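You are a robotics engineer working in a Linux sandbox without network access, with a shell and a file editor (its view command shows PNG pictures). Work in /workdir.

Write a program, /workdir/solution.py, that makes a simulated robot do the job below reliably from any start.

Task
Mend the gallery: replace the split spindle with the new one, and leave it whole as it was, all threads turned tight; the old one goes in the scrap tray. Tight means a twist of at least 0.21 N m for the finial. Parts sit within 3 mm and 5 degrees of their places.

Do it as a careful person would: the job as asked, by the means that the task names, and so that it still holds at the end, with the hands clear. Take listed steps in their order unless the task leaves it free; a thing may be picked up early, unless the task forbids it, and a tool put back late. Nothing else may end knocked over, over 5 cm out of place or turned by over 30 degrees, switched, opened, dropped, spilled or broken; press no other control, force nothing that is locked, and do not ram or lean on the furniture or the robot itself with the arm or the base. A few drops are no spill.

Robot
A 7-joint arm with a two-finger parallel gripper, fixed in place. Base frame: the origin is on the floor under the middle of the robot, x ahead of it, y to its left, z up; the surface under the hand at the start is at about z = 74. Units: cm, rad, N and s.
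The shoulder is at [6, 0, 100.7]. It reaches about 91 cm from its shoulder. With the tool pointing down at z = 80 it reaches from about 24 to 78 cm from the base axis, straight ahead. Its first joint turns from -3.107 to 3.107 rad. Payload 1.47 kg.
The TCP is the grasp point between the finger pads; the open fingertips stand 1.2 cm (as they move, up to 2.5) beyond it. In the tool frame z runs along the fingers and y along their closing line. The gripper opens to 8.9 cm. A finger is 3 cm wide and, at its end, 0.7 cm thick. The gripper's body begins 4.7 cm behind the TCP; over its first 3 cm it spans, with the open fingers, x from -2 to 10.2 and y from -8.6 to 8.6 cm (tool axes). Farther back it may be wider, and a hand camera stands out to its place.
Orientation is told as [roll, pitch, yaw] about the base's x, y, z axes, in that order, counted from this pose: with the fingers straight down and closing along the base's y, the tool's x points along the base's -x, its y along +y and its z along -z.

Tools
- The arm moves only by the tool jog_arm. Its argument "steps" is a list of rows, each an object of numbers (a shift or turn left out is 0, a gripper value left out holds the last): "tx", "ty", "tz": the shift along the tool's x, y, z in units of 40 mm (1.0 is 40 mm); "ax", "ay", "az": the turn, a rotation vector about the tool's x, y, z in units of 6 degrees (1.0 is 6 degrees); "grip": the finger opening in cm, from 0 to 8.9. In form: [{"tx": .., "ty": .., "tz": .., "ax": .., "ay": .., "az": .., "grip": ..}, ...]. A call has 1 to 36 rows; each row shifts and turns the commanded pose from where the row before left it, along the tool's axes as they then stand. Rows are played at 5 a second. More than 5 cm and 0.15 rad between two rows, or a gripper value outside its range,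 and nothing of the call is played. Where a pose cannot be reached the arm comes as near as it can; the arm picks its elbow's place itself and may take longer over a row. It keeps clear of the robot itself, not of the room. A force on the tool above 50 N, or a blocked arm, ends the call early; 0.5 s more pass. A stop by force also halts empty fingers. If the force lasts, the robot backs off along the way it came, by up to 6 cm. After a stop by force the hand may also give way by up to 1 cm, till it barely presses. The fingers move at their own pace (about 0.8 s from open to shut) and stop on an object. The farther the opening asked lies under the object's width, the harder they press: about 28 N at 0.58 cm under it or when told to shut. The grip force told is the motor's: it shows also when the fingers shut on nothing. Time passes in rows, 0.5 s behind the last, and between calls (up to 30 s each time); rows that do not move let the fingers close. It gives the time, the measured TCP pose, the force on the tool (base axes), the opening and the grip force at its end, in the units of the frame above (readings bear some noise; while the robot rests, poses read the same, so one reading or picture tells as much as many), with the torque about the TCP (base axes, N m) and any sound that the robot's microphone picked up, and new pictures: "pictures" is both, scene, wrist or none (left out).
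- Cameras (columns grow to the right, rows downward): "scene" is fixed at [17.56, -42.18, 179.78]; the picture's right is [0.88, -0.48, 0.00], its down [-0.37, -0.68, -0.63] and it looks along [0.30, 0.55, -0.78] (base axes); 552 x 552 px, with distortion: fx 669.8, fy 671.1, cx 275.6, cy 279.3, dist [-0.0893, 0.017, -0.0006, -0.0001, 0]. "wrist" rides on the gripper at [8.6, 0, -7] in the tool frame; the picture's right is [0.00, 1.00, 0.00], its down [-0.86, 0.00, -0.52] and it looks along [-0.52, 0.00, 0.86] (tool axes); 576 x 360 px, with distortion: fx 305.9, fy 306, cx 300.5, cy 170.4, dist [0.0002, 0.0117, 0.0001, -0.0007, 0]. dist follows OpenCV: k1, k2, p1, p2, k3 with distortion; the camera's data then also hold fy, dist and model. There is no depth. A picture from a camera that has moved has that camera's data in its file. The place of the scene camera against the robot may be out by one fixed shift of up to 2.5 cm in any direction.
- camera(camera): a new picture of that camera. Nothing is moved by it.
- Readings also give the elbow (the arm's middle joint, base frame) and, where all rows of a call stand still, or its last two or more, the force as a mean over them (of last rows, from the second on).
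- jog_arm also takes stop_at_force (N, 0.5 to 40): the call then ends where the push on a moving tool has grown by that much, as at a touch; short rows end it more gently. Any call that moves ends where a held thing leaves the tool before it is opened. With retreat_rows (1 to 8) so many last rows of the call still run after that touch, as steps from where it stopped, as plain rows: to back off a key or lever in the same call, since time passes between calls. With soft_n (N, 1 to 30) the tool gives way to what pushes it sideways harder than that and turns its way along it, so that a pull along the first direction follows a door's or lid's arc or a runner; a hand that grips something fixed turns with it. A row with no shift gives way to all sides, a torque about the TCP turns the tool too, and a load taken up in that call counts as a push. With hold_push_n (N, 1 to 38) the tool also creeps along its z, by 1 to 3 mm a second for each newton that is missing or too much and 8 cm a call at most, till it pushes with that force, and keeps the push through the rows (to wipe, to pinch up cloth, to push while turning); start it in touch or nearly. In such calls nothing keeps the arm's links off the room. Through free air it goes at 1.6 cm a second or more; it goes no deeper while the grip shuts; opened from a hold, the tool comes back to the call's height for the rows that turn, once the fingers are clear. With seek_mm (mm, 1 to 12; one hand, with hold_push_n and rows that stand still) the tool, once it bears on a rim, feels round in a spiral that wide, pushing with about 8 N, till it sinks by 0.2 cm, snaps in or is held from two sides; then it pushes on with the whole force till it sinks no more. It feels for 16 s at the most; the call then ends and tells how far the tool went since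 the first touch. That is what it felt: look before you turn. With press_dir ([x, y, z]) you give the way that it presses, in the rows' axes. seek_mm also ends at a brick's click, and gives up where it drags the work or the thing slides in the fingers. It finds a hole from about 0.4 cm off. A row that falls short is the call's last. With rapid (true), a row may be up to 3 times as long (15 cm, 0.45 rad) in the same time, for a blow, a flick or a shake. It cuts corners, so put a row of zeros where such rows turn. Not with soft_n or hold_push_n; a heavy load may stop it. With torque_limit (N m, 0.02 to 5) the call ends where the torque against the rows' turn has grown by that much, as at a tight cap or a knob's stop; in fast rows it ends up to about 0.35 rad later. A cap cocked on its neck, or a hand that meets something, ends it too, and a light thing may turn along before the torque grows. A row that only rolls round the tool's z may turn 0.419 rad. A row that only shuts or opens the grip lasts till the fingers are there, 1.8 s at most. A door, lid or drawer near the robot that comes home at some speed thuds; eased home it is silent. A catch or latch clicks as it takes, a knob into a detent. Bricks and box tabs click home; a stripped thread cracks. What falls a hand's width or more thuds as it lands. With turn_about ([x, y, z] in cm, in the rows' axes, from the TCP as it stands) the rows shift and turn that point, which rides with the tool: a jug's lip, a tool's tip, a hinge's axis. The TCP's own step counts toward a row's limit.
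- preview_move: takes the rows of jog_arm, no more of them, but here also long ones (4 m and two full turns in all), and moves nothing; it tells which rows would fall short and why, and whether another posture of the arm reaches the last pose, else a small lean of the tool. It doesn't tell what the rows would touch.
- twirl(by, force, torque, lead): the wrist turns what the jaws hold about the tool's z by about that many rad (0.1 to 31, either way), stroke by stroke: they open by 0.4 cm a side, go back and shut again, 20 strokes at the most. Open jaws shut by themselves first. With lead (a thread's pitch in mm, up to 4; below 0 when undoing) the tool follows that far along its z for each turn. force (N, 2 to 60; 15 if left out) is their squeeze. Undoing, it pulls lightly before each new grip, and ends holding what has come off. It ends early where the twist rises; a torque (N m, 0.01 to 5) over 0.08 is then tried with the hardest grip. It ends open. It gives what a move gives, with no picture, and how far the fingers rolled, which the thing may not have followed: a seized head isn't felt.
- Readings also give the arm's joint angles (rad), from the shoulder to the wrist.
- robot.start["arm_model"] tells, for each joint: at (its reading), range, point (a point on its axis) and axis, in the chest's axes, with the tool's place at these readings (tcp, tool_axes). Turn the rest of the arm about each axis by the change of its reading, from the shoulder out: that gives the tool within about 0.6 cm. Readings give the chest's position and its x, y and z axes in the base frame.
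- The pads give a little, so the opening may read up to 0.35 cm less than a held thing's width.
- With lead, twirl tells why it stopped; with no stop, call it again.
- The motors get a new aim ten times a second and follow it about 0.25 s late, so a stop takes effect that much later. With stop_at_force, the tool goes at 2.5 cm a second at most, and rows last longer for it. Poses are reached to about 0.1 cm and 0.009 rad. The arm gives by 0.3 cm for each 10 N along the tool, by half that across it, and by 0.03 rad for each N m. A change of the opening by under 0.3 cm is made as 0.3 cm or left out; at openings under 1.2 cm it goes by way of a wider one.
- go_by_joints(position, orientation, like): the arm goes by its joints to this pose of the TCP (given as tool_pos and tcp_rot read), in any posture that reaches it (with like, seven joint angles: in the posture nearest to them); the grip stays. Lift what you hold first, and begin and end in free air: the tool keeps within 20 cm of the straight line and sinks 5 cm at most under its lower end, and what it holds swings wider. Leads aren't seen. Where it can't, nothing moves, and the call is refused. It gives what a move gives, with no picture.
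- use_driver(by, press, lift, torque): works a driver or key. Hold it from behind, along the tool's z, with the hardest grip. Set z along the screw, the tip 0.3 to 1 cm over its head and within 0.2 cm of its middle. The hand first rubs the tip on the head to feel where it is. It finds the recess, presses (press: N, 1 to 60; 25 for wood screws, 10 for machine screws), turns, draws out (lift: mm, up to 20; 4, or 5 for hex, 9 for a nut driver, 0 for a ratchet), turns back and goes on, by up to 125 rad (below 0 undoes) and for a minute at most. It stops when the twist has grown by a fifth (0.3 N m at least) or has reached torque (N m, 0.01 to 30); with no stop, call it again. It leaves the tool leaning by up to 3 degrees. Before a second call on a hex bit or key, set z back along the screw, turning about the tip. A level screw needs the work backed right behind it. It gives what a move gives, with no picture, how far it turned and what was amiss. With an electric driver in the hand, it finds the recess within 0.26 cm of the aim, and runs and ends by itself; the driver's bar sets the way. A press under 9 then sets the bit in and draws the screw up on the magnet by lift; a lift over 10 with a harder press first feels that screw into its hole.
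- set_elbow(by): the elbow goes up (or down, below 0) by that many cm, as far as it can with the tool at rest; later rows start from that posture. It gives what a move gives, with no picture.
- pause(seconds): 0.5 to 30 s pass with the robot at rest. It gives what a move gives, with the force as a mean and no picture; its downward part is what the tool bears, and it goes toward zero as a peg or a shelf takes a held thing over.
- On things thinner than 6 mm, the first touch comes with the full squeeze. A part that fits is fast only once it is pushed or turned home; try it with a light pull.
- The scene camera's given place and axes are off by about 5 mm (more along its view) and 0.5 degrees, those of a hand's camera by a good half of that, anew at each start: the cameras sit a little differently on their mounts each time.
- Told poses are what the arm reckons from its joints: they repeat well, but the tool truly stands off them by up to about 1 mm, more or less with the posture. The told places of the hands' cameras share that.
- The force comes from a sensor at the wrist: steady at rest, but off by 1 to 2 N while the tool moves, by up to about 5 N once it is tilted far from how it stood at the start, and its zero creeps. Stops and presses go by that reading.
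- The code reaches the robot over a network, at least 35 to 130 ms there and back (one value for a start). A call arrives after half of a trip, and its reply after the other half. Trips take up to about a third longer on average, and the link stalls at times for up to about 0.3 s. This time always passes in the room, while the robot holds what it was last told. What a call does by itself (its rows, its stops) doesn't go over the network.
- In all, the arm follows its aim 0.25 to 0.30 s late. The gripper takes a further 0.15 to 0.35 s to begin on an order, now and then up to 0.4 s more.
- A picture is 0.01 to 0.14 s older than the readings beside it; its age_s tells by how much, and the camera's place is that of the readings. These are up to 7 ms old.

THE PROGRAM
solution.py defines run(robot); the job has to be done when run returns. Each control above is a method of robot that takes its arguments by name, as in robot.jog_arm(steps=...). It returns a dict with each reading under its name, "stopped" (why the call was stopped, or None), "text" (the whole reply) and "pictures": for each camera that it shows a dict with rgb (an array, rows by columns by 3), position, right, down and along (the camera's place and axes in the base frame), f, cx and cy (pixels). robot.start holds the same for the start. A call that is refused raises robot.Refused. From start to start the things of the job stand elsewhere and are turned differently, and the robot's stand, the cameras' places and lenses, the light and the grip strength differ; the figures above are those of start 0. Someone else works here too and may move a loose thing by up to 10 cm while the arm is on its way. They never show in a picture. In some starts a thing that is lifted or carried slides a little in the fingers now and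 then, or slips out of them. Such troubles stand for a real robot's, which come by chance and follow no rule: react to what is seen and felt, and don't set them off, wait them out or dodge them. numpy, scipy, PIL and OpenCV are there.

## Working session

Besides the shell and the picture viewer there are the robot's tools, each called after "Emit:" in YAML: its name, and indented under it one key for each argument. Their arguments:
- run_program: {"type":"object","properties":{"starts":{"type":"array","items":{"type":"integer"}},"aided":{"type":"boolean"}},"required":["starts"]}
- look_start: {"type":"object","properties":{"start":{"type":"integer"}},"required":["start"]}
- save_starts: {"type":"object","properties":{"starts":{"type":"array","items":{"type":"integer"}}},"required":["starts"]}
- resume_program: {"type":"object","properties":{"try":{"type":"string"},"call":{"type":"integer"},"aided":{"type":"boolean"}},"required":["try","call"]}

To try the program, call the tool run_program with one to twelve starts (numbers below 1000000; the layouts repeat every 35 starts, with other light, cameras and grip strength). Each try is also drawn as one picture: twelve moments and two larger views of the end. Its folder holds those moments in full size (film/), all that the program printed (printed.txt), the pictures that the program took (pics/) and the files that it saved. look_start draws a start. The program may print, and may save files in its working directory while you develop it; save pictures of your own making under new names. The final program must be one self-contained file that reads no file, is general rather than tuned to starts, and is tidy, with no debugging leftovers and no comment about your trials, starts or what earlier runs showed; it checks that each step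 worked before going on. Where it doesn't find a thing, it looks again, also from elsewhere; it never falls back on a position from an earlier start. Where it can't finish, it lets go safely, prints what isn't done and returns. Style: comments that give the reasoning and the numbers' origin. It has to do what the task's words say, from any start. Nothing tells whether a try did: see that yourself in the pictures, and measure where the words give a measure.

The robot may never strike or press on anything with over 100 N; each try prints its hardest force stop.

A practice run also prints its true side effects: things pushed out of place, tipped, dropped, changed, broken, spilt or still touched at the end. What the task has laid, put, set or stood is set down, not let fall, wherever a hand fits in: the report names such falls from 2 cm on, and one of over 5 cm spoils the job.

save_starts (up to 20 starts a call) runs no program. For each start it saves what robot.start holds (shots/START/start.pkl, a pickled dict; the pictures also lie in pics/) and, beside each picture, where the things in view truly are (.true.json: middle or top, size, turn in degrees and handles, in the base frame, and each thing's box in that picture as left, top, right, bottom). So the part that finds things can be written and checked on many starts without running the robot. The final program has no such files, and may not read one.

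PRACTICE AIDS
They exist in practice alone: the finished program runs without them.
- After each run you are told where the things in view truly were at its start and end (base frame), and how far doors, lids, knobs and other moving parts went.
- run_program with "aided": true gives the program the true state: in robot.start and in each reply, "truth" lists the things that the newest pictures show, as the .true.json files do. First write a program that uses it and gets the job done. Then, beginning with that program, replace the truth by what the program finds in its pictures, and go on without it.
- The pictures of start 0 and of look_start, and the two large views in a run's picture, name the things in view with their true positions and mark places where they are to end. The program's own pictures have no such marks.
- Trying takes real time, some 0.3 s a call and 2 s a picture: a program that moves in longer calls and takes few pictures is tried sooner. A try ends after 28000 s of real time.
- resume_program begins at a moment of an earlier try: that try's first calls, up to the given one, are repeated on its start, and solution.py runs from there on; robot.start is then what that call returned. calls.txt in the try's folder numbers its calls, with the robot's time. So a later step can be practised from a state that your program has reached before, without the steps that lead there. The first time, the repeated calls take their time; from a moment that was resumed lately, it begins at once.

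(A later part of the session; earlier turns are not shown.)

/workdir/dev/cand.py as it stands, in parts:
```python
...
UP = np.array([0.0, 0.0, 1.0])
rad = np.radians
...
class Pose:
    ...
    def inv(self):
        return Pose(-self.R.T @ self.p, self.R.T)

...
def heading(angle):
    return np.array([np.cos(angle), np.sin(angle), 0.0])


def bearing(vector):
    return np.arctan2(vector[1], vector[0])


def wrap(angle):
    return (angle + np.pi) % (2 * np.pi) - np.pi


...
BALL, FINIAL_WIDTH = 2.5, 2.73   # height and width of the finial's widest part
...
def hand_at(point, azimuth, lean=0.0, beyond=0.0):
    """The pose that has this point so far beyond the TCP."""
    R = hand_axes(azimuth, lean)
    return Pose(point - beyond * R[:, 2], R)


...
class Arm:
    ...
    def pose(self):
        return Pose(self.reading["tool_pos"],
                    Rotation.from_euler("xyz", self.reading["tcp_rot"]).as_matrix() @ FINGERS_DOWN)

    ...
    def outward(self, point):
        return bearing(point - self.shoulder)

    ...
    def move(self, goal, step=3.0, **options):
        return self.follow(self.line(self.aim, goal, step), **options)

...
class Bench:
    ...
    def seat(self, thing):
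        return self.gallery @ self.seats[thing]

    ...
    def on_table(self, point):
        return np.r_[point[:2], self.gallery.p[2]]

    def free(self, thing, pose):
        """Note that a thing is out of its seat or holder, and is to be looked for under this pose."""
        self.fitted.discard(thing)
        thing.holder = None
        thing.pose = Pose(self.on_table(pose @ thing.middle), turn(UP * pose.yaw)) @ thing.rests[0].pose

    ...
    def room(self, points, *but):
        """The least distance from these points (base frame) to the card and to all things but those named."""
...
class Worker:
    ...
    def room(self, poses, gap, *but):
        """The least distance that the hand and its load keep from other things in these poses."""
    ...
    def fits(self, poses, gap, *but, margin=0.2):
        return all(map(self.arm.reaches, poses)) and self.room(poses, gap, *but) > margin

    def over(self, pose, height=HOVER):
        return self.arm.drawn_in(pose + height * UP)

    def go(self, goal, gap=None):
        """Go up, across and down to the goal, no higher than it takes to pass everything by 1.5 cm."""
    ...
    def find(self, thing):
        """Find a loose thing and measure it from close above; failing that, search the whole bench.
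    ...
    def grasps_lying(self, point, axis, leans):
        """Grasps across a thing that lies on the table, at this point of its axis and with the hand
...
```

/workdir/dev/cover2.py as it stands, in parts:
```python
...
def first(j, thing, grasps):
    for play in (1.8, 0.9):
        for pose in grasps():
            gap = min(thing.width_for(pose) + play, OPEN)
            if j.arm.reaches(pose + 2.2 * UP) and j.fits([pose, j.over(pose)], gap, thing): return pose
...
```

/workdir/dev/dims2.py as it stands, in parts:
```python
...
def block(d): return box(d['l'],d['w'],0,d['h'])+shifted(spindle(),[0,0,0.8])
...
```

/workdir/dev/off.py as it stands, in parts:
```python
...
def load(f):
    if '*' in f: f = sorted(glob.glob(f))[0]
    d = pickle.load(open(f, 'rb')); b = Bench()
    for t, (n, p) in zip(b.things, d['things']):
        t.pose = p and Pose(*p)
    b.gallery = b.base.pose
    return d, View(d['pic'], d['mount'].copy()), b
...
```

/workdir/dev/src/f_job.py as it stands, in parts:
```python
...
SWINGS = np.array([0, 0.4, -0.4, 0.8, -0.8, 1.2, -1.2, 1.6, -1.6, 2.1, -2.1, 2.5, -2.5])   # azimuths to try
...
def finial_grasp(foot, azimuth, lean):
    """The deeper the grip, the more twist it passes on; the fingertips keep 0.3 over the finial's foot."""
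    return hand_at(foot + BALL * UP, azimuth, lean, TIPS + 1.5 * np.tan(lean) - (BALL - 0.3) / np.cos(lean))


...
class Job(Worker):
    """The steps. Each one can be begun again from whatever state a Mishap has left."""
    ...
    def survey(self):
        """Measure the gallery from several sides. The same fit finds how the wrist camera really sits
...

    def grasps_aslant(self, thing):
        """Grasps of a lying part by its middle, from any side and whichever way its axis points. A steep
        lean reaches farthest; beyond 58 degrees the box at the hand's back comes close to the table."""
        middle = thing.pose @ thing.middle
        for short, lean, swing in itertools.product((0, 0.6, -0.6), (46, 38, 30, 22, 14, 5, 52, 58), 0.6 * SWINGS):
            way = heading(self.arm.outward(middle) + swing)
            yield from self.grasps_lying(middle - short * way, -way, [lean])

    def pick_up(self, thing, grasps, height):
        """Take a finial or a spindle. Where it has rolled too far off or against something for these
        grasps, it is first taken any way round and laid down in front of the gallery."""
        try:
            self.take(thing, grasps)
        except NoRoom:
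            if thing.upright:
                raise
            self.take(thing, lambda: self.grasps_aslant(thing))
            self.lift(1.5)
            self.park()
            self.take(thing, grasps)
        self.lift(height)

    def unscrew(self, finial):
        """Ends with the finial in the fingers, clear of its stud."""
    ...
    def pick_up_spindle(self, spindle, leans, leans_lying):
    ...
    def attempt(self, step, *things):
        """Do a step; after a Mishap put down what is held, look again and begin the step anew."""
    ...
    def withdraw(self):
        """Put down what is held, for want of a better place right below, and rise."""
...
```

Emit:
run_program:
  starts: [200000,201002,202011,203010,97]
  aided: true

```text
start 200000: the program ran to its end; ended at 746 s after 428 calls; force stops 0; side effects: none; picture: runs/048_start200000/film.png
truly, at the start (base frame, cm): spindle middle [59.4, -15.5, 78.5], turned -135.0 degrees; spindle middle [55.9, -19.1, 78.5], turned -135.0 degrees; spindle middle [52.3, -22.6, 78.5], turned -135.0 degrees; spindle middle [63.5, 3.9, 78.7], turned -170.0 degrees; spindle middle [45.3, -29.7, 78.5], turned -135.0 degrees; top rail middle [52.3, -22.6, 82.0], turned -135.0 degrees; capping middle [52.3, -22.6, 83.2], turned -135.0 degrees; finial middle [62.9, -12.0, 85.7], turned -135.0 degrees; finial middle [41.7, -33.2, 85.7], turned -135.0 degrees; split spindle middle [48.8, -26.2, 78.5], turned -135.0 degrees; scrap tray top [34.0, -46.7, 74.4], turned -135.0 degrees; spindle block middle [63.5, 3.9, 75.2], turned -165.0 degrees
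truly, at the end (base frame, cm): spindle middle [59.4, -15.5, 78.5], turned -135.0 degrees; spindle middle [55.9, -19.1, 78.5], turned -135.0 degrees; spindle middle [52.3, -22.6, 78.5], turned -135.0 degrees; spindle middle [63.5, 3.9, 78.7], turned -170.0 degrees; spindle middle [45.3, -29.7, 78.5], turned -135.0 degrees; top rail middle [52.3, -22.6, 82.0], turned -135.0 degrees; capping middle [52.3, -22.6, 83.2], turned -135.0 degrees; finial middle [24.3, -35.5, 75.3], turned 117.0 degrees; split spindle middle [48.8, -26.2, 78.5], turned -135.0 degrees; scrap tray top [34.0, -46.7, 74.4], turned -135.0 degrees; scrap tray middle [34.0, -46.7, 75.7], turned -135.0 degrees
T finial 25 30 0.6 gap 2.88 of 3.4 ok ([23.8, -35.5, 75.3], 88) 106
TEXT 133 263.600 ['out of reach, approached as far as the arm can: row 11 (row 11: joint 1, 6 at its end (1 is at the shoulder); short by 0.2 cm and 0.122 rad)']
TEXT 135 268.400 ['out of reach, approached as far as the arm can: row 6 (row 6: joint 1 at its end (1 is at the shoulder); short by 0.0 cm and 0.07 rad)']
T finial 55 46 0.6 gap 4.0 of 4.0 ok ([24.5, -36.0, 75.3], 88) 131
T finial 83 30 -0.6 gap 3.89 of 4.0 ok ([23.8, -35.5, 75.3], 88) 162
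T finial 30 30 0.0 gap 2.84 of 3.5 ok ([24.1, -35.4, 75.3], 88) 190
T finial 90 14 -0.6 gap 3.89 of 3.9 ok ([24.4, -35.6, 75.3], 88) 218
T finial 78 46 0.0 gap 4.07 of 4.0 ok ([24.2, -35.6, 75.3], 88) 244
T finial 45 46 0.6 gap 3.89 of 3.9 ok ([24.2, -35.1, 75.3], 88) 270
T finial 65 46 0.0 gap 4.18 of 4.0 ok ([23.8, -35.5, 75.3], 88) 298
T finial 60 14 -0.6 gap 4.07 of 4.0 ok ([23.8, -35.4, 75.3], 88) 326
TEXT 354 622.700 ['out of reach, approached as far as the arm can: row 10 (row 10: joint 1, 6 at its end (1 is at the shoulder); short by 0.1 cm and 0.052 rad)']
TEXT 356 627.300 ['out of reach, approached as far as the arm can: row 6 (row 6: joint 1 at its end (1 is at the shoulder); short by 0.0 cm and 0.07 rad)']
T finial 12 46 0.0 gap 2.88 of 2.9 ok ([23.9, -35.5, 75.3], 88) 352
T finial 75 30 0.6 gap 4.1 of 4.0 ok ([24.4, -35.8, 75.3], 88) 383
T finial 35 46 0.6 gap 2.88 of 3.6 ok ([24.3, -35.5, 75.3], 88) 411

start 201002: the program ran to its end; ended at 509 s after 317 calls; force stops 0; side effects: none; picture: runs/048_start201002/film.png
truly, at the start (base frame, cm): spindle middle [48.0, 31.0, 78.5], turned -90.0 degrees; spindle middle [48.0, 26.0, 78.5], turned -90.0 degrees; spindle middle [48.0, 21.0, 78.5], turned -90.0 degrees; spindle middle [40.8, 46.2, 78.7], turned -130.0 degrees; spindle middle [48.0, 11.0, 78.5], turned -90.0 degrees; top rail middle [48.0, 21.0, 82.0], turned -90.0 degrees; capping middle [48.0, 21.0, 83.2], turned -90.0 degrees; finial middle [48.0, 36.0, 85.7], turned -90.0 degrees; finial middle [48.0, 6.0, 85.7], turned -90.0 degrees; split spindle middle [48.0, 16.0, 78.5], turned -90.0 degrees; scrap tray top [52.0, -9.0, 74.4], turned -90.0 degrees; spindle block middle [40.8, 46.2, 75.2], turned -125.0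 degrees; leaflet middle [76.2, 30.2, 87.3], turned -104.0 degrees
truly, at the end (base frame, cm): spindle middle [48.0, 31.0, 78.5], turned -90.0 degrees; spindle middle [48.0, 26.0, 78.5], turned -90.0 degrees; spindle middle [48.0, 21.0, 78.5], turned -90.0 degrees; spindle middle [29.2, 40.7, 74.9], turned 55.0 degrees; spindle middle [48.0, 11.0, 78.5], turned -90.0 degrees; top rail middle [48.0, 21.0, 82.0], turned -90.0 degrees; capping middle [48.0, 21.0, 83.2], turned -90.0 degrees; finial middle [48.0, 36.0, 85.7], turned -90.0 degrees; finial middle [48.0, 6.0, 85.7], turned -90.0 degrees; split spindle middle [48.0, 16.0, 78.5], turned -90.0 degrees; spindle block middle [40.8, 46.2, 75.2], turned -125.0 degrees
TEXT 63 113.000 ['out of reach, approached as far as the arm can: row 7 (row 7: joint 5, 6 at its end (1 is at the shoulder); short by 2.0 cm and 0.0 rad)']
T new spindle 78 46 0.0 gap 1.36 of 7.6 ok ([28.1, 47.4, 74.9], 92) 56
T new spindle 30 14 -0.6 gap 1.76 of 4.2 ok ([29.3, 46.6, 74.9], 92) 84
T new spindle 60 46 0.0 gap 1.72 of 6.8 ok ([29.6, 40.7, 74.9], 92) 107
T new spindle 90 30 0.0 gap 5.21 of 7.6 ok ([27.9, 40.2, 74.9], 92) 135
TEXT 151 245.400 ["out of reach, approached as far as the arm can: row 7 (row 7: the arm would meet the robot's body; short by 0.2 cm and 0.07 rad)"]
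T new spindle 55 30 0.6 gap 1.76 of 6.5 ok ([28.5, 40.6, 74.9], 92) 161
TEXT 176 298.400 ["stopped in row 11: the arm was blocked (arm near the robot's body); the commanded pose is now the measured one"]
T new spindle 12 58 0.6 gap 4.2 MISHAP the hand met something on its way 177
TEXT 190 319.600 ['out of reach, approached as far as the arm can: row 1 (row 1: joint 1 at its end (1 is at the shoulder); short by 0.3 cm and 0.017 rad)']
TEXT 191 320.400 ['out of reach, approached as far as the arm can: row 1 (row 1: joint 1 at its end (1 is at the shoulder); short by 0.3 cm and 0.0 rad)']
T new spindle 65 30 0.0 gap 8.88 MISHAP the fingers met something over the new spindle 192
TEXT 210 347.600 ['stopped in row 9: the held thing left the tool; the commanded pose is now the measured one']
T new spindle 83 14 0.0 gap 0.0 MISHAP the new spindle has slipped out of the fingers 210
T new spindle 75 14 -0.6 gap 1.68 of 7.5 ok ([30.5, 39.3, 74.9], 92) 227
T new spindle 45 58 0.0 gap 1.76 of 5.7 ok ([27.9, 56.1, 74.9], 92) 253
T new spindle 25 46 -0.6 gap 1.55 of 3.7 ok ([29.0, 46.8, 74.9], 92) 279
T new spindle 35 30 0.0 gap 1.81 of 4.8 ok ([29.2, 40.7, 74.9], 92) 302

start 202011: the program ran to its end; ended at 431 s after 264 calls; force stops 0; side effects: none; picture: runs/048_start202011/film.png
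truly, at the start (base frame, cm): spindle middle [48.0, 46.0, 78.5], turned -90.0 degrees; spindle middle [48.0, 41.0, 78.5], turned -90.0 degrees; spindle middle [48.0, 36.0, 78.5], turned -90.0 degrees; spindle middle [36.2, 52.1, 78.7], turned -68.0 degrees; spindle middle [48.0, 26.0, 78.5], turned -90.0 degrees; top rail middle [48.0, 36.0, 82.0], turned -90.0 degrees; capping middle [48.0, 36.0, 83.2], turned -90.0 degrees; finial middle [48.0, 51.0, 85.7], turned -90.0 degrees; finial middle [48.0, 21.0, 85.7], turned -90.0 degrees; split spindle middle [48.0, 31.0, 78.5], turned -90.0 degrees; scrap tray top [52.0, 6.0, 74.4], turned -90.0 degrees; scrap tray middle [52.0, 6.0, 75.7], turned -90.0 degrees
truly, at the end (base frame, cm): spindle middle [48.0, 46.0, 78.5], turned -90.0 degrees; spindle middle [48.0, 41.0, 78.5], turned -90.0 degrees; spindle middle [48.0, 36.0, 78.5], turned -90.0 degrees; spindle middle [36.2, 52.1, 78.7], turned -68.0 degrees; spindle middle [48.0, 26.0, 78.5], turned -90.0 degrees; top rail middle [48.0, 36.0, 82.0], turned -90.0 degrees; capping middle [48.0, 36.0, 83.2], turned -90.0 degrees; finial middle [48.0, 51.0, 85.7], turned -90.0 degrees; finial middle [37.5, 5.8, 75.3], turned 67.0 degrees; split spindle middle [48.0, 31.0, 78.5], turned -90.0 degrees; scrap tray top [52.0, 6.0, 74.4], turned -90.0 degrees; scrap tray middle [52.0, 6.0, 75.7], turned -90.0 degrees
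T finial 65 14 0.0 gap 8.88 MISHAP the hand cannot get at the finial 93
T finial 25 58 0.0 gap 2.88 of 3.4 ok ([36.9, 5.9, 75.3], 88) 107
T finial 90 46 0.6 gap 8.88 MISHAP the hand cannot get at the finial 124
T finial 78 30 0.0 gap 8.88 MISHAP the hand cannot get at the finial 127
T finial 83 46 0.0 gap 8.88 MISHAP the hand cannot get at the finial 130
T finial 75 46 -0.6 gap 8.88 MISHAP the hand cannot get at the finial 133
T finial 30 30 0.0 gap 2.96 of 3.5 ok ([36.9, 6.2, 75.3], 88) 144
T finial 12 5 0.0 gap 2.8 of 2.9 ok ([37.0, 6.1, 75.3], 88) 167
TEXT 195 324.800 ["out of reach, approached as far as the arm can: row 12 (row 12: the arm would meet the robot's body; short by 0.0 cm and 0.07 rad)"]
TEXT 196 326.800 ['out of reach, approached as far as the arm can: row 7 (row 7: joint 1, 3 at its end (1 is at the shoulder); short by 1.0 cm and 0.0 rad)']
TEXT 197 327.700 ['out of reach, approached as far as the arm can: row 1 (row 1: joint 1, 3 at its end (1 is at the shoulder); short by 0.1 cm and 0.087 rad)']
T finial 35 58 0.0 gap 2.88 of 3.6 ok ([37.3, 5.5, 75.3], 88) 193
T finial 60 46 0.0 gap 8.88 MISHAP the hand cannot get at the finial 213
T finial 45 14 0.0 gap 3.88 of 3.9 ok ([36.7, 5.6, 75.3], 88) 224
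T finial 55 5 -0.6 gap 3.96 of 4.0 ok ([37.5, 5.8, 75.3], 88) 250

start 203010: the program ran to its end; ended at 510 s after 341 calls; force stops 0; side effects: none; picture: runs/048_start203010/film.png
truly, at the start (base frame, cm): spindle middle [59.4, -15.5, 78.5], turned -135.0 degrees; spindle middle [55.9, -19.1, 78.5], turned -135.0 degrees; spindle middle [52.3, -22.6, 78.5], turned -135.0 degrees; spindle middle [63.5, 3.9, 78.7], turned -170.0 degrees; spindle middle [45.3, -29.7, 78.5], turned -135.0 degrees; top rail middle [52.3, -22.6, 82.0], turned -135.0 degrees; capping middle [52.3, -22.6, 83.2], turned -135.0 degrees; finial middle [62.9, -12.0, 85.7], turned -135.0 degrees; finial middle [41.7, -33.2, 85.7], turned -135.0 degrees; split spindle middle [48.8, -26.2, 78.5], turned -135.0 degrees; scrap tray top [34.0, -46.7, 74.4], turned -135.0 degrees; spindle block middle [63.5, 3.9, 75.2], turned -165.0 degrees
truly, at the end (base frame, cm): spindle middle [59.4, -15.5, 78.5], turned -135.0 degrees; spindle middle [55.9, -19.1, 78.5], turned -135.0 degrees; spindle middle [52.3, -22.6, 78.5], turned -135.0 degrees; spindle middle [62.8, 17.5, 74.9], turned -155.0 degrees; spindle middle [45.3, -29.7, 78.5], turned -135.0 degrees; top rail middle [52.3, -22.6, 82.0], turned -135.0 degrees; capping middle [52.3, -22.6, 83.2], turned -135.0 degrees; finial middle [62.9, -12.0, 85.7], turned -135.0 degrees; finial middle [41.7, -33.2, 85.7], turned -135.0 degrees; split spindle middle [48.8, -26.2, 78.5], turned -135.0 degrees; scrap tray top [34.0, -46.7, 74.4], turned -135.0 degrees; spindle block middle [63.5, 3.9, 75.2], turned -165.0 degrees
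T new spindle 83 46 0.0 gap 6.24 of 7.6 ok ([63.2, 18.9, 74.9], 92) 56
T new spindle 60 14 0.0 gap 1.68 of 6.9 ok ([63.3, 16.2, 74.9], 92) 79
T new spindle 25 14 0.0 gap 1.8 of 3.7 ok ([62.9, 17.4, 74.9], 92) 102
T new spindle 35 5 -0.6 gap 1.56 of 4.7 ok ([62.7, 17.2, 74.9], 92) 125
T new spindle 78 58 0.0 gap 6.27 of 7.6 ok ([63.5, 17.9, 74.9], 92) 151
TEXT 177 272.100 ['stopped in row 1: the held thing left the tool; the commanded pose is now the measured one']
T new spindle 65 14 0.0 gap 1.77 of 7.1 ok ([62.9, 17.8, 74.9], 92) 178
T new spindle 75 46 0.0 gap 5.4 of 7.5 ok ([63.1, 17.6, 74.9], 92) 204
T new spindle 45 46 0.0 gap 1.8 of 5.7 ok ([62.7, 17.7, 74.9], 92) 230
T new spindle 30 14 0.6 gap 1.8 of 4.2 ok ([63.0, 17.2, 74.9], 92) 256
T new spindle 90 5 -0.6 gap 6.81 of 7.6 ok ([63.4, 17.6, 74.9], 92) 279
T new spindle 55 30 -0.6 gap 1.41 of 6.5 ok ([63.1, 17.1, 74.9], 92) 305
T new spindle 12 14 0.0 gap 1.77 of 2.5 ok ([62.8, 17.5, 74.9], 92) 331

start 97: the program ran to its end; ended at 1103 s after 577 calls; force stops 0; side effects: none; picture: runs/048_start97/film.png
truly, at the start (base frame, cm): spindle middle [58.0, 46.0, 78.5], turned -90.0 degrees; spindle middle [58.0, 41.0, 78.5], turned -90.0 degrees; spindle middle [58.0, 36.0, 78.5], turned -90.0 degrees; spindle middle [50.4, 61.1, 78.7], turned -98.0 degrees; spindle middle [58.0, 26.0, 78.5], turned -90.0 degrees; top rail middle [58.0, 36.0, 82.0], turned -90.0 degrees; capping middle [58.0, 36.0, 83.2], turned -90.0 degrees; finial middle [58.0, 51.0, 85.7], turned -90.0 degrees; finial middle [58.0, 21.0, 85.7], turned -90.0 degrees; split spindle middle [58.0, 31.0, 78.5], turned -90.0 degrees; scrap tray top [62.0, 6.0, 74.4], turned -90.0 degrees
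truly, at the end (base frame, cm): spindle middle [58.0, 46.0, 78.5], turned -90.0 degrees; spindle middle [58.0, 41.0, 78.5], turned -90.0 degrees; spindle middle [58.0, 36.0, 78.5], turned -90.0 degrees; spindle middle [58.0, 31.0, 78.5], turned -152.0 degrees; spindle middle [58.0, 26.0, 78.5], turned -90.0 degrees; top rail middle [58.0, 36.0, 82.0], turned -90.0 degrees; capping middle [58.0, 36.0, 83.2], turned -90.0 degrees; finial middle [58.0, 51.0, 85.7], turned 35.0 degrees; finial middle [58.0, 21.0, 85.7], turned 46.0 degrees; split spindle middle [60.1, 5.9, 75.3], turned -90.0 degrees; scrap tray top [62.1, 6.0, 74.4], turned -90.0 degrees; spindle block middle [50.4, 61.1, 75.2], turned -93.0 degrees; scrap tray middle [62.1, 6.0, 75.7], turned -90.0 degrees; leaflet middle [86.2, 38.7, 87.3], turned -74.0 degrees
TEXT 162 369.000 ['stopped in row 4: the held thing left the tool; the commanded pose is now the measured one']
Mishap: the capping has slipped out of the fingers.
Mishap: the capping is not to be seen on the table.
```

```bash
cd /workdir; show(){ awk -v a=$2 -v b=$3 '/^  #/{n=substr($1,2)+0; if(n>=a&&n<=b) print}' runs/048_start$1/log.txt | grep -v picture | sed -E 's/ F \[[^]]*\] M \[[^]]*\]//' | cut -c1-200; echo; }; show 200000 118 140; show 201002 140 194; show 202011 178 200
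```

```text
  #118 jog_arm 4  242.100 [22.92, -33.89, 86.55] gap 8.890 0.100 q [-1.1, -0.3, 0.0, 2.9, 0.0, 0.2, -0.0] 
  #119 jog_arm 3  243.400 [22.92, -33.88, 86.56] gap 8.890 0.000 q [-1.1, -0.3, 0.0, 2.9, 0.0, 0.2, -0.0] 
  #121 jog_arm 2  244.700 [22.92, -33.88, 86.56] gap 8.890 0.000 q [-1.1, -0.3, 0.0, 2.9, 0.0, 0.2, -0.0] 
  #122 jog_arm 3  246.000 [22.92, -33.88, 86.56] gap 8.890 0.100 q [-1.1, -0.3, 0.0, 2.9, 0.0, 0.2, -0.0] 
  #124 jog_arm 10  249.000 [24.22, -34.44, 82.56] gap 5.760 0.100 q [-2.3, -0.8, 1.6, 2.9, 0.0, -0.0, 1.3] 
  #125 jog_arm 3  250.300 [24.23, -34.43, 82.58] gap 5.760 0.100 q [-2.3, -0.8, 1.6, 2.9, 0.0, -0.0, 1.3] 
  #127 jog_arm 1  251.400 [24.17, -34.41, 80.09] gap 5.760 0.100 q [-2.4, -0.8, 1.8, 2.9, 0.0, -0.1, 1.4] 
  #128 jog_arm 3  252.800 [24.2, -34.41, 80.07] gap 5.760 0.100 q [-2.4, -0.8, 1.8, 2.9, 0.0, -0.1, 1.4] 
  #129 jog_arm 7 {'stop_at_force': 5} 254.900 [24.25, -34.38, 77.11] gap 5.760 0.100 q [-2.5, -0.9, 1.9, 2.8, 0.0, -0.2, 1.5] 
  #130 jog_arm 3  256.200 [24.22, -34.38, 77.13] gap 5.760 0.100 q [-2.5, -0.9, 1.9, 2.8, 0.0, -0.2, 1.5] 
  #131 jog_arm 1  258.300 [24.22, -34.38, 77.13] gap 4.000 27.800 q [-2.5, -0.9, 1.9, 2.8, 0.0, -0.2, 1.5] 
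  #132 jog_arm 4 {'stop_at_force': 7} 259.800 [24.19, -34.37, 78.6] gap 4.000 27.700 q [-2.5, -0.8, 1.9, 2.8, 0.0, -0.1, 1.4] 
  #133 jog_arm 22  263.600 [23.86, -35.09, 82.79] gap 4.000 27.300 q [-3.1, -1.5, 1.6, 2.8, -0.7, -1.6, 1.4] ['out of reach, approached as far as the arm can: row 11 (row 11: joint 1, 6 at its end (1 
  #134 jog_arm 9  266.100 [23.81, -35.03, 108.0] gap 4.000 27.900 q [-2.6, -0.8, 0.7, 2.4, -1.8, -1.2, 1.8] 
  #135 jog_arm 7  268.400 [23.9, -35.08, 108.02] gap 4.000 27.500 q [-3.1, -0.4, 1.5, 1.6, -2.6, -1.4, 2.7] ['out of reach, approached as far as the arm can: row 6 (row 6: joint 1 at its end (1 is at 
  #136 jog_arm 26  274.500 [23.24, -36.33, 82.7] gap 4.000 27.700 q [-1.9, 0.8, 0.5, 1.7, -2.7, -1.1, 0.9] 
  #137 jog_arm 9 {'stop_at_force': 3.0} 277.000 [23.23, -36.35, 78.78] gap 4.000 27.900 q [-1.9, 0.9, 0.4, 1.7, -2.7, -1.0, 0.8] 
  #138 jog_arm 15 {'stop_at_force': 2.5} 279.700 [23.23, -36.36, 77.12] gap 4.000 27.900 q [-1.9, 0.9, 0.4, 1.7, -2.7, -1.0, 0.8] ["stopped in row 10: the force on the tool changed by as much as was a
  #139 jog_arm 1  281.300 [23.23, -36.36, 77.12] gap 5.620 0.100 q [-1.9, 0.9, 0.4, 1.7, -2.7, -1.0, 0.8] 
  #140 jog_arm 3  282.600 [23.24, -36.34, 82.64] gap 5.620 0.100 q [-1.9, 0.8, 0.4, 1.7, -2.7, -1.1, 0.8] 

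  #140 jog_arm 1  229.800 [29.2, 39.77, 77.53] gap 6.760 0.000 q [0.9, 0.4, -0.1, 2.2, 0.8, 0.9, -2.4] 
  #141 jog_arm 3  231.000 [29.25, 39.67, 83.04] gap 6.760 0.100 q [0.9, 0.3, -0.1, 2.2, 0.7, 1.0, -2.3] 
  #142 jog_arm 16  234.900 [27.22, 36.58, 84.8] gap 8.880 0.000 q [1.1, -0.1, 0.2, 2.7, 1.2, -0.1, -1.0] 
  #143 jog_arm 3  236.100 [27.24, 36.6, 84.83] gap 8.880 0.000 q [1.1, -0.1, 0.2, 2.7, 1.2, -0.1, -1.0] 
  #145 jog_arm 4  237.900 [26.01, 36.99, 84.83] gap 8.880 0.000 q [1.1, -0.1, 0.2, 2.7, 1.2, -0.1, -1.0] 
  #146 jog_arm 3  239.100 [26.03, 36.99, 84.83] gap 8.880 0.000 q [1.1, -0.1, 0.2, 2.7, 1.2, -0.1, -1.0] 
  #148 jog_arm 2  240.300 [26.02, 36.99, 84.83] gap 8.880 0.000 q [1.1, -0.1, 0.2, 2.7, 1.2, -0.1, -1.0] 
  #149 jog_arm 3  241.500 [26.03, 36.99, 84.83] gap 8.880 0.100 q [1.1, -0.1, 0.2, 2.7, 1.2, -0.1, -1.0] 
  #151 jog_arm 11  245.400 [26.93, 39.64, 84.82] gap 8.270 0.200 q [-0.3, -0.5, 1.6, 2.6, 0.1, 0.3, 1.0] ["out of reach, approached as far as the arm can: row 7 (row 7: the arm would meet the robot's 
  #152 jog_arm 8  247.700 [26.92, 39.48, 108.06] gap 8.270 0.000 q [0.3, -0.6, 0.8, 2.2, 0.0, 1.0, 0.8] 
  #153 go_by_joints 0  249.400 [26.96, 39.54, 108.1] gap 8.270 0.100 q [1.1, -0.1, 0.0, 1.8, 0.0, 1.4, 0.0] 
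  #154 jog_arm 18  253.700 [27.07, 40.17, 82.57] gap 8.270 0.100 q [0.8, 0.1, 0.4, 2.4, -1.0, 0.7, 2.0] 
  #155 jog_arm 3  254.900 [27.09, 40.18, 82.61] gap 8.270 0.100 q [0.8, 0.1, 0.4, 2.4, -1.0, 0.7, 2.0] 
  #157 jog_arm 1  255.800 [27.2, 40.23, 80.11] gap 8.270 0.100 q [0.9, 0.2, 0.3, 2.4, -1.1, 0.6, 2.1] 
  #158 jog_arm 3  257.100 [27.17, 40.22, 80.13] gap 8.270 0.100 q [0.9, 0.2, 0.3, 2.4, -1.1, 0.6, 2.1] 
  #159 jog_arm 6 {'stop_at_force': 5} 258.900 [27.16, 40.25, 77.07] gap 8.270 0.000 q [0.9, 0.3, 0.3, 2.4, -1.2, 0.6, 2.2] 
  #160 jog_arm 3  260.100 [27.15, 40.23, 77.08] gap 8.270 0.100 q [0.9, 0.3, 0.3, 2.4, -1.2, 0.6, 2.2] 
  #161 jog_arm 1  261.800 [27.15, 40.26, 77.15] gap 1.760 27.500 q [0.9, 0.3, 0.3, 2.4, -1.2, 0.6, 2.2] 
  #162 jog_arm 4 {'stop_at_force': 7} 263.200 [27.18, 40.15, 78.56] gap 1.760 27.400 q [0.9, 0.3, 0.3, 2.4, -1.1, 0.6, 2.2] 
  #163 jog_arm 24  268.700 [29.58, 40.45, 82.57] gap 1.760 27.700 q [-0.4, 1.2, 1.4, 2.1, -0.8, 1.0, -1.2] 
  #164 jog_arm 9 {'stop_at_force': 3.0} 271.100 [29.62, 40.49, 78.58] gap 1.760 27.800 q [-0.4, 1.2, 1.4, 2.1, -0.9, 1.0, -1.2] 
  #165 jog_arm 15 {'stop_at_force': 2.5} 273.600 [29.64, 40.49, 77.18] gap 1.760 28.200 q [-0.4, 1.3, 1.3, 2.1, -0.9, 0.9, -1.2] ["stopped in row 9: the force on the tool changed by as much as was ask
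  #166 jog_arm 1  275.000 [29.64, 40.49, 77.18] gap 3.360 0.200 q [-0.4, 1.3, 1.3, 2.1, -0.9, 0.9, -1.2] 
  #167 jog_arm 3  276.400 [29.64, 40.52, 82.71] gap 3.360 0.100 q [-0.4, 1.2, 1.4, 2.1, -0.8, 1.0, -1.2] 
  #168 jog_arm 16  280.200 [27.26, 37.68, 84.88] gap 8.880 0.200 q [-1.2, 0.1, 2.1, 2.7, -1.2, -0.1, 1.0] 
  #169 jog_arm 3  281.400 [27.24, 37.67, 84.89] gap 8.880 0.100 q [-1.2, 0.1, 2.1, 2.7, -1.2, -0.1, 1.0] 
  #171 jog_arm 8  284.600 [27.21, 37.67, 107.9] gap 8.880 0.000 q [-1.2, 0.8, 2.4, 2.4, -0.8, 0.9, 0.6] 
  #172 go_by_joints 0  289.500 [27.19, 37.65, 107.9] gap 8.880 0.000 q [1.0, -0.2, 0.0, 1.9, 0.0, 1.4, -0.0] 
  #173 jog_arm 13  292.800 [26.67, 37.38, 84.82] gap 8.880 0.100 q [1.1, -0.1, 0.0, 2.8, 0.1, -0.1, -0.0] 
  #174 jog_arm 3  294.000 [26.69, 37.39, 84.87] gap 8.880 0.200 q [1.1, -0.1, 0.0, 2.8, 0.1, -0.1, -0.0] 
  #176 jog_arm 15  298.400 [26.67, 40.17, 84.87] gap 4.200 0.000 q [1.5, 0.6, 0.1, 2.1, 1.9, -1.0, -0.6] ['stops so far: 1', "stopped in row 11: the arm was blocked (arm near the robot's body); the co
  #177 jog_arm 2  299.400 [26.81, 40.14, 88.91] gap 4.200 0.100 q [1.5, 0.5, 0.1, 2.1, 2.0, -1.1, -0.7] ['stops so far: 1']
  #178 jog_arm 7  301.500 [26.81, 40.16, 108.09] gap 4.200 0.100 q [1.4, 0.2, 0.2, 1.7, 2.2, -1.3, -1.3] ['stops so far: 1']
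  #179 go_by_joints 0  305.800 [26.84, 40.16, 108.07] gap 4.200 0.000 q [1.0, -0.1, 0.0, 1.8, 0.0, 1.4, -0.0] ['stops so far: 1']
  #180 jog_arm 13  309.000 [26.64, 37.44, 84.81] gap 8.880 0.100 q [1.0, -0.1, 0.1, 2.8, 0.0, -0.1, 0.0] ['stops so far: 1']
  #181 jog_arm 3  310.300 [26.65, 37.45, 84.84] gap 8.880 0.000 q [1.0, -0.1, 0.1, 2.8, 0.0, -0.1, 0.0] ['stops so far: 1']
  #183 jog_arm 7  312.700 [28.42, 40.6, 82.59] gap 8.880 0.100 q [2.9, -0.3, -1.9, 2.6, -0.0, -0.0, -0.6] ['stops so far: 1']
  #184 jog_arm 3  313.900 [28.43, 40.58, 82.59] gap 8.880 0.000 q [2.8, -0.3, -1.9, 2.6, -0.0, -0.0, -0.6] ['stops so far: 1']
  #186 jog_arm 1  315.000 [28.44, 40.49, 80.17] gap 8.880 0.000 q [3.1, -0.3, -2.1, 2.6, -0.0, -0.1, -0.6] ['stops so far: 1']
  #187 jog_arm 3  316.400 [28.43, 40.49, 80.19] gap 8.880 0.100 q [3.1, -0.3, -2.1, 2.6, -0.0, -0.1, -0.6] ['stops so far: 1']
  #188 jog_arm 1  317.400 [28.46, 40.38, 80.19] gap 8.880 0.100 q [3.1, -0.3, -2.1, 2.6, -0.0, -0.1, -0.6] ['stops so far: 1']
  #189 jog_arm 3  318.800 [28.46, 40.38, 80.19] gap 8.880 0.000 q [3.1, -0.3, -2.1, 2.6, -0.0, -0.1, -0.6] ['stops so far: 1']
  #190 jog_arm 1  319.600 [28.46, 40.38, 80.19] gap 8.880 0.000 q [3.1, -0.3, -2.1, 2.6, -0.0, -0.1, -0.6] ['out of reach, approached as far as the arm can: row 1 (row 1: joint 1 at its end (1 is at t
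  #191 jog_arm 6 {'stop_at_force': 5} 320.400 [28.48, 40.29, 79.99] gap 8.880 0.000 q [3.1, -0.4, -2.1, 2.6, -0.0, -0.1, -0.6] ['out of reach, approached as far as the arm can: row 1 (row 1: joint 1 a
  #192 jog_arm 1  321.200 [28.48, 40.43, 82.54] gap 8.880 0.100 q [2.8, -0.3, -1.9, 2.6, -0.1, -0.0, -0.6] ['stops so far: 1']
  #193 jog_arm 9  323.700 [28.62, 40.46, 107.96] gap 8.880 0.000 q [1.8, -0.5, -0.7, 2.3, -0.2, 0.8, -0.3] ['stops so far: 1']
  #194 go_by_joints 0  325.500 [28.67, 40.44, 107.96] gap 8.880 0.100 q [1.1, -0.1, 0.0, 1.8, 0.0, 1.4, 0.0] ['stops so far: 1']

  #178 jog_arm 3  301.300 [38.4, 6.42, 91.73] gap 8.880 0.100 q [0.0, -0.6, 0.2, 2.8, 0.2, 0.7, -0.1] 
  #180 jog_arm 2  302.500 [38.4, 6.42, 91.73] gap 8.880 0.100 q [0.0, -0.6, 0.2, 2.8, 0.2, 0.7, -0.1] 
  #181 jog_arm 3  303.700 [38.4, 6.42, 91.73] gap 8.880 0.000 q [0.0, -0.6, 0.2, 2.8, 0.2, 0.7, -0.1] 
  #183 jog_arm 15  308.100 [36.43, 6.91, 82.3] gap 5.400 0.200 q [-0.6, -0.4, 1.5, 2.8, -1.0, 0.7, 2.5] 
  #184 jog_arm 3  309.300 [36.43, 6.87, 82.31] gap 5.400 0.100 q [-0.6, -0.4, 1.5, 2.8, -1.0, 0.7, 2.5] 
  #186 jog_arm 1  310.200 [36.48, 6.86, 79.89] gap 5.400 0.200 q [-0.9, -0.5, 1.7, 2.8, -1.0, 0.7, 2.6] 
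  #187 jog_arm 3  311.400 [36.46, 6.88, 79.89] gap 5.400 0.100 q [-0.9, -0.5, 1.7, 2.8, -1.0, 0.7, 2.6] 
  #188 jog_arm 1  312.200 [36.46, 6.88, 79.78] gap 5.400 0.000 q [-0.9, -0.5, 1.7, 2.8, -1.0, 0.6, 2.6] 
  #189 jog_arm 3  313.400 [36.45, 6.88, 79.78] gap 5.400 0.000 q [-0.9, -0.5, 1.7, 2.8, -1.0, 0.6, 2.6] 
  #190 jog_arm 1  314.300 [36.44, 6.87, 79.88] gap 5.400 0.100 q [-0.9, -0.5, 1.7, 2.8, -1.0, 0.6, 2.6] 
  #191 jog_arm 7 {'stop_at_force': 5} 316.300 [36.51, 6.92, 76.81] gap 5.400 0.000 q [-1.1, -0.6, 1.9, 2.8, -1.0, 0.5, 2.7] 
  #192 jog_arm 3  317.500 [36.5, 6.9, 76.82] gap 5.400 0.100 q [-1.1, -0.6, 1.9, 2.8, -1.0, 0.5, 2.7] 
  #193 jog_arm 1  319.100 [36.5, 6.91, 76.82] gap 2.880 25.400 q [-1.1, -0.6, 1.9, 2.8, -1.0, 0.5, 2.7] 
  #194 jog_arm 4 {'stop_at_force': 7} 320.500 [36.47, 6.91, 78.34] gap 2.840 25.700 q [-1.0, -0.5, 1.8, 2.8, -1.0, 0.6, 2.7] 
  #195 jog_arm 25  324.800 [36.8, 6.37, 82.69] gap 2.840 26.000 q [-2.5, 0.5, 2.5, 3.1, -3.0, 0.4, 2.7] ["out of reach, approached as far as the arm can: row 12 (row 12: the arm would meet the robot's
  #196 jog_arm 9  326.800 [36.82, 6.19, 101.42] gap 2.840 26.000 q [-3.1, 0.9, 3.1, 2.7, -2.8, -0.4, 2.7] ['out of reach, approached as far as the arm can: row 7 (row 7: joint 1, 3 at its end (1 is at
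  #197 jog_arm 8  327.700 [36.89, 6.1, 101.32] gap 2.840 25.900 q [-3.1, 0.8, 3.1, 2.7, -2.8, -0.4, 2.7] ['out of reach, approached as far as the arm can: row 1 (row 1: joint 1, 3 at its end (1 is at 
  #198 jog_arm 22  332.700 [37.33, 5.46, 82.68] gap 2.840 25.800 q [-0.9, 0.7, 0.7, 2.1, -2.8, -0.9, 0.8] 
  #199 jog_arm 8 {'stop_at_force': 3.0} 334.900 [37.29, 5.5, 78.68] gap 2.840 25.900 q [-0.8, 0.8, 0.5, 2.1, -2.8, -0.9, 0.7] 
  #200 jog_arm 16 {'stop_at_force': 2.5} 337.700 [37.34, 5.46, 77.04] gap 2.840 25.900 q [-0.8, 0.8, 0.5, 2.0, -2.7, -0.9, 0.6] ["stopped in row 11: the force on the tool changed by as much as was ask
```

```bash
cd /workdir/dev; python3 - <<'EOF'
s = open('src/f_job.py').read()
a = s.index('    def grasps_aslant'); b = s.index('    def pick_up(self')
s = s[:a] + '''    def grasps_aslant(self, thing):
        """Grasps of a lying part by its middle from all sides, the narrowest hold and least lean first.
        Leaning adds reach, but beyond 58 degrees the box at the hand's back comes close to the table."""
        middle = thing.pose @ thing.middle
        ways = [heading(azimuth) for azimuth in self.arm.outward(middle) + 0.6 * SWINGS]
        return sorted((grasp for short in (0, 0.6, -0.6) for way in ways   # a pad covers 1 cm either way
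                       for grasp in self.grasps_lying(middle - short * way, -way, range(2, 59, 8))),
                      key=thing.width_for)

''' + s[b:]
open('src/f_job.py', 'w').write(s)
EOF
cat src/*.py > cand.py; OMP_NUM_THREADS=1 python3 cover2.py cand.py | grep -v "^   "; python3 -c "
import pickle,numpy as np,collections
R=pickle.load(open('cover.pkl','rb'))
for k in ('finial','spare'):
    print(k,'theta',sorted(collections.Counter(int(r[8]//15*15) for r in R if r[0]==k and r[3]).items()),'lean',sorted(collections.Counter(round(r[9]) for r in R if r[0]==k and r[3]).items()))
"
cat > t_drop.py <<'EOF'

_START = int(_os.getcwd().split('start')[-1])
_ASLANT = []
_aslant = Job.grasps_aslant
def _aslant2(self, thing):
    _ASLANT.append(1); return _aslant(self, thing)
Job.grasps_aslant = _aslant2
def _drop_test(self):
    b, arm = self.bench, self.arm
    self.survey()
    rng = np.random.default_rng(_START)
    if _START // 1000 % 2 == 0:
        t = b.finials[1]; self.unscrew(t); centre = b.gallery @ (-18, 5, 0)
        def grasps():
            if not t.upright: return self.grasps_lying(t.pose @ (0, 0, BALL), t.pose.R[:, 2], (52, 46, -35, -28, 5, -5))
            return (finial_grasp(t.pose.p, a, lean) for lean in rad([20, 0, 35, 50]) for a in arm.outward(t.pose.p) + SWINGS)
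        get = lambda t: self.pick_up(t, grasps, 1.5)
    else:
        t = b.spare; get = lambda t: self.pick_up_spindle(t, range(0, 60, 3), (-38, -32, 5, -5)); get(t); centre = b.on_table(b.block.pose.p)
    for k in range(6):
        for _ in range(500):
            p = b.on_table(centre + rng.normal(0, 7, 3)); hand = hand_at(p + 6 * UP, arm.outward(p) + rng.uniform(-0.9, 0.9), rad(rng.uniform(25, 50)), beyond=1.5)
            if b.room(np.array([p + UP]), t) > 3 and self.fits([hand, self.over(hand)], 4.5, margin=1): break
        self.go(hand); self.robot.jog_arm(steps=[{'grip': arm.gap + 1.5}], pictures='none'); arm.opening = arm.gap + 1.5
        self.held = None; b.free(t, arm.pose @ self.hold); arm.move(self.over(arm.aim, 6)); _ASLANT.clear(); n = self.robot.n
        try:
            self.find(t); m = t.pose @ t.middle; where = (np.round(b.gallery.inv() @ m)[:2].tolist(), 'r', round(np.hypot(*m[:2])), 'upright' if t.upright else round(np.degrees(wrap(bearing(t.pose.R[:, 2]) - arm.outward(m)))))
        except Mishap: where = None
        try:
            self.attempt(get, t); print('T', t.name, where, 'aslant' if _ASLANT else 'square', 'OK', n, self.robot.n)
        except Stuck as e:
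            print('T', t.name, where, 'STUCK', e, n); break
    self.withdraw()
def _resume97(self):
    b = self.bench
    self.survey(); t = b.finials[1]; b.spare.holder = None; b.spare.pose = None; b.free(t, b.seat(t))
    self.attempt(self.screw_on, t); self.attempt(self.inspect); print('finished', bool(_ASLANT))
if _START // 1000 in (210, 211): Job.do = _drop_test
if _START == 97: Job.do = _resume97
EOF
./build.sh debug t_drop; python3 -c "
print([s for s in range(210000,210035) if s%35 in (27,13,5,22)], [s for s in range(211000,211035) if s%35 in (20,7,9,18)])"; sed -n 424,436p ../runs/047_start97/calls.txt
```

```text
finial 631 square 0.502 with aslant 0.924 rest: far 8 near 40
spare 382 square 0.432 with aslant 0.906 rest: far 18 near 18
finial theta [(0, 118), (15, 40), (30, 39), (45, 18), (60, 10), (75, 41)] lean [(2, 97), (10, 28), (18, 38), (26, 16), (34, 14), (42, 12), (50, 45), (58, 16)]
spare theta [(0, 102), (15, 17), (30, 19), (45, 20), (60, 16), (75, 7)] lean [(2, 37), (10, 24), (18, 35), (26, 24), (34, 14), (42, 15), (50, 20), (58, 12)]
1618 /workdir/solution.py
[210005, 210013, 210022, 210027] [211000, 211022, 211024, 211033]
424 805.6 s jog_arm
425 806.4 s jog_arm
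426 807.2 s jog_arm
427 807.9 s jog_arm
428 808.7 s jog_arm
429 809.5 s jog_arm
430 810.9 s jog_arm
431 812.0 s jog_arm
432 816.4 s jog_arm
433 817.6 s jog_arm
434 817.6 s camera
435 819.1 s jog_arm
436 820.3 s jog_arm
```

Emit:
resume_program:
  try: "047_start97"
  call: 431
  aided: true

```text
start 97: the program ran to its end; ended at 817 s after 4 calls; force stops 0; side effects: none; picture: runs/049_start97/film.png
truly, at the start (base frame, cm): spindle middle [58.0, 46.0, 78.5], turned -90.0 degrees; spindle middle [58.0, 41.0, 78.5], turned -90.0 degrees; spindle middle [58.0, 36.0, 78.5], turned -90.0 degrees; spindle middle [50.4, 61.1, 78.7], turned -98.0 degrees; spindle middle [58.0, 26.0, 78.5], turned -90.0 degrees; top rail middle [58.0, 36.0, 82.0], turned -90.0 degrees; capping middle [58.0, 36.0, 83.2], turned -90.0 degrees; finial middle [58.0, 51.0, 85.7], turned -90.0 degrees; finial middle [58.0, 21.0, 85.7], turned -90.0 degrees; split spindle middle [58.0, 31.0, 78.5], turned -90.0 degrees; scrap tray top [62.0, 6.0, 74.4], turned -90.0 degrees
truly, at the end (base frame, cm): spindle middle [58.0, 46.0, 78.5], turned -90.0 degrees; spindle middle [58.0, 41.0, 78.5], turned -90.0 degrees; spindle middle [58.0, 36.0, 78.5], turned -90.0 degrees; spindle middle [58.0, 31.0, 78.5], turned -152.0 degrees; spindle middle [58.0, 26.0, 78.5], turned -90.0 degrees; top rail middle [58.0, 35.9, 82.0], turned -90.0 degrees; capping middle [58.1, 35.9, 83.2], turned -90.0 degrees; finial middle [67.4, 60.5, 75.3], turned -145.0 degrees; finial middle [58.0, 21.0, 85.7], turned 22.0 degrees; split spindle middle [61.5, 5.9, 75.3], turned -90.0 degrees; scrap tray top [62.0, 6.0, 74.4], turned -90.0 degrees; scrap tray middle [62.0, 6.0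, 75.7], turned -90.0 degrees; leaflet middle [86.2, 38.7, 87.3], turned -74.0 degrees
FAILED 2 817.1 KeyError('wrist') ['wrapped', 'survey', 'find_gallery', 'first_views', '<genexpr>']
```

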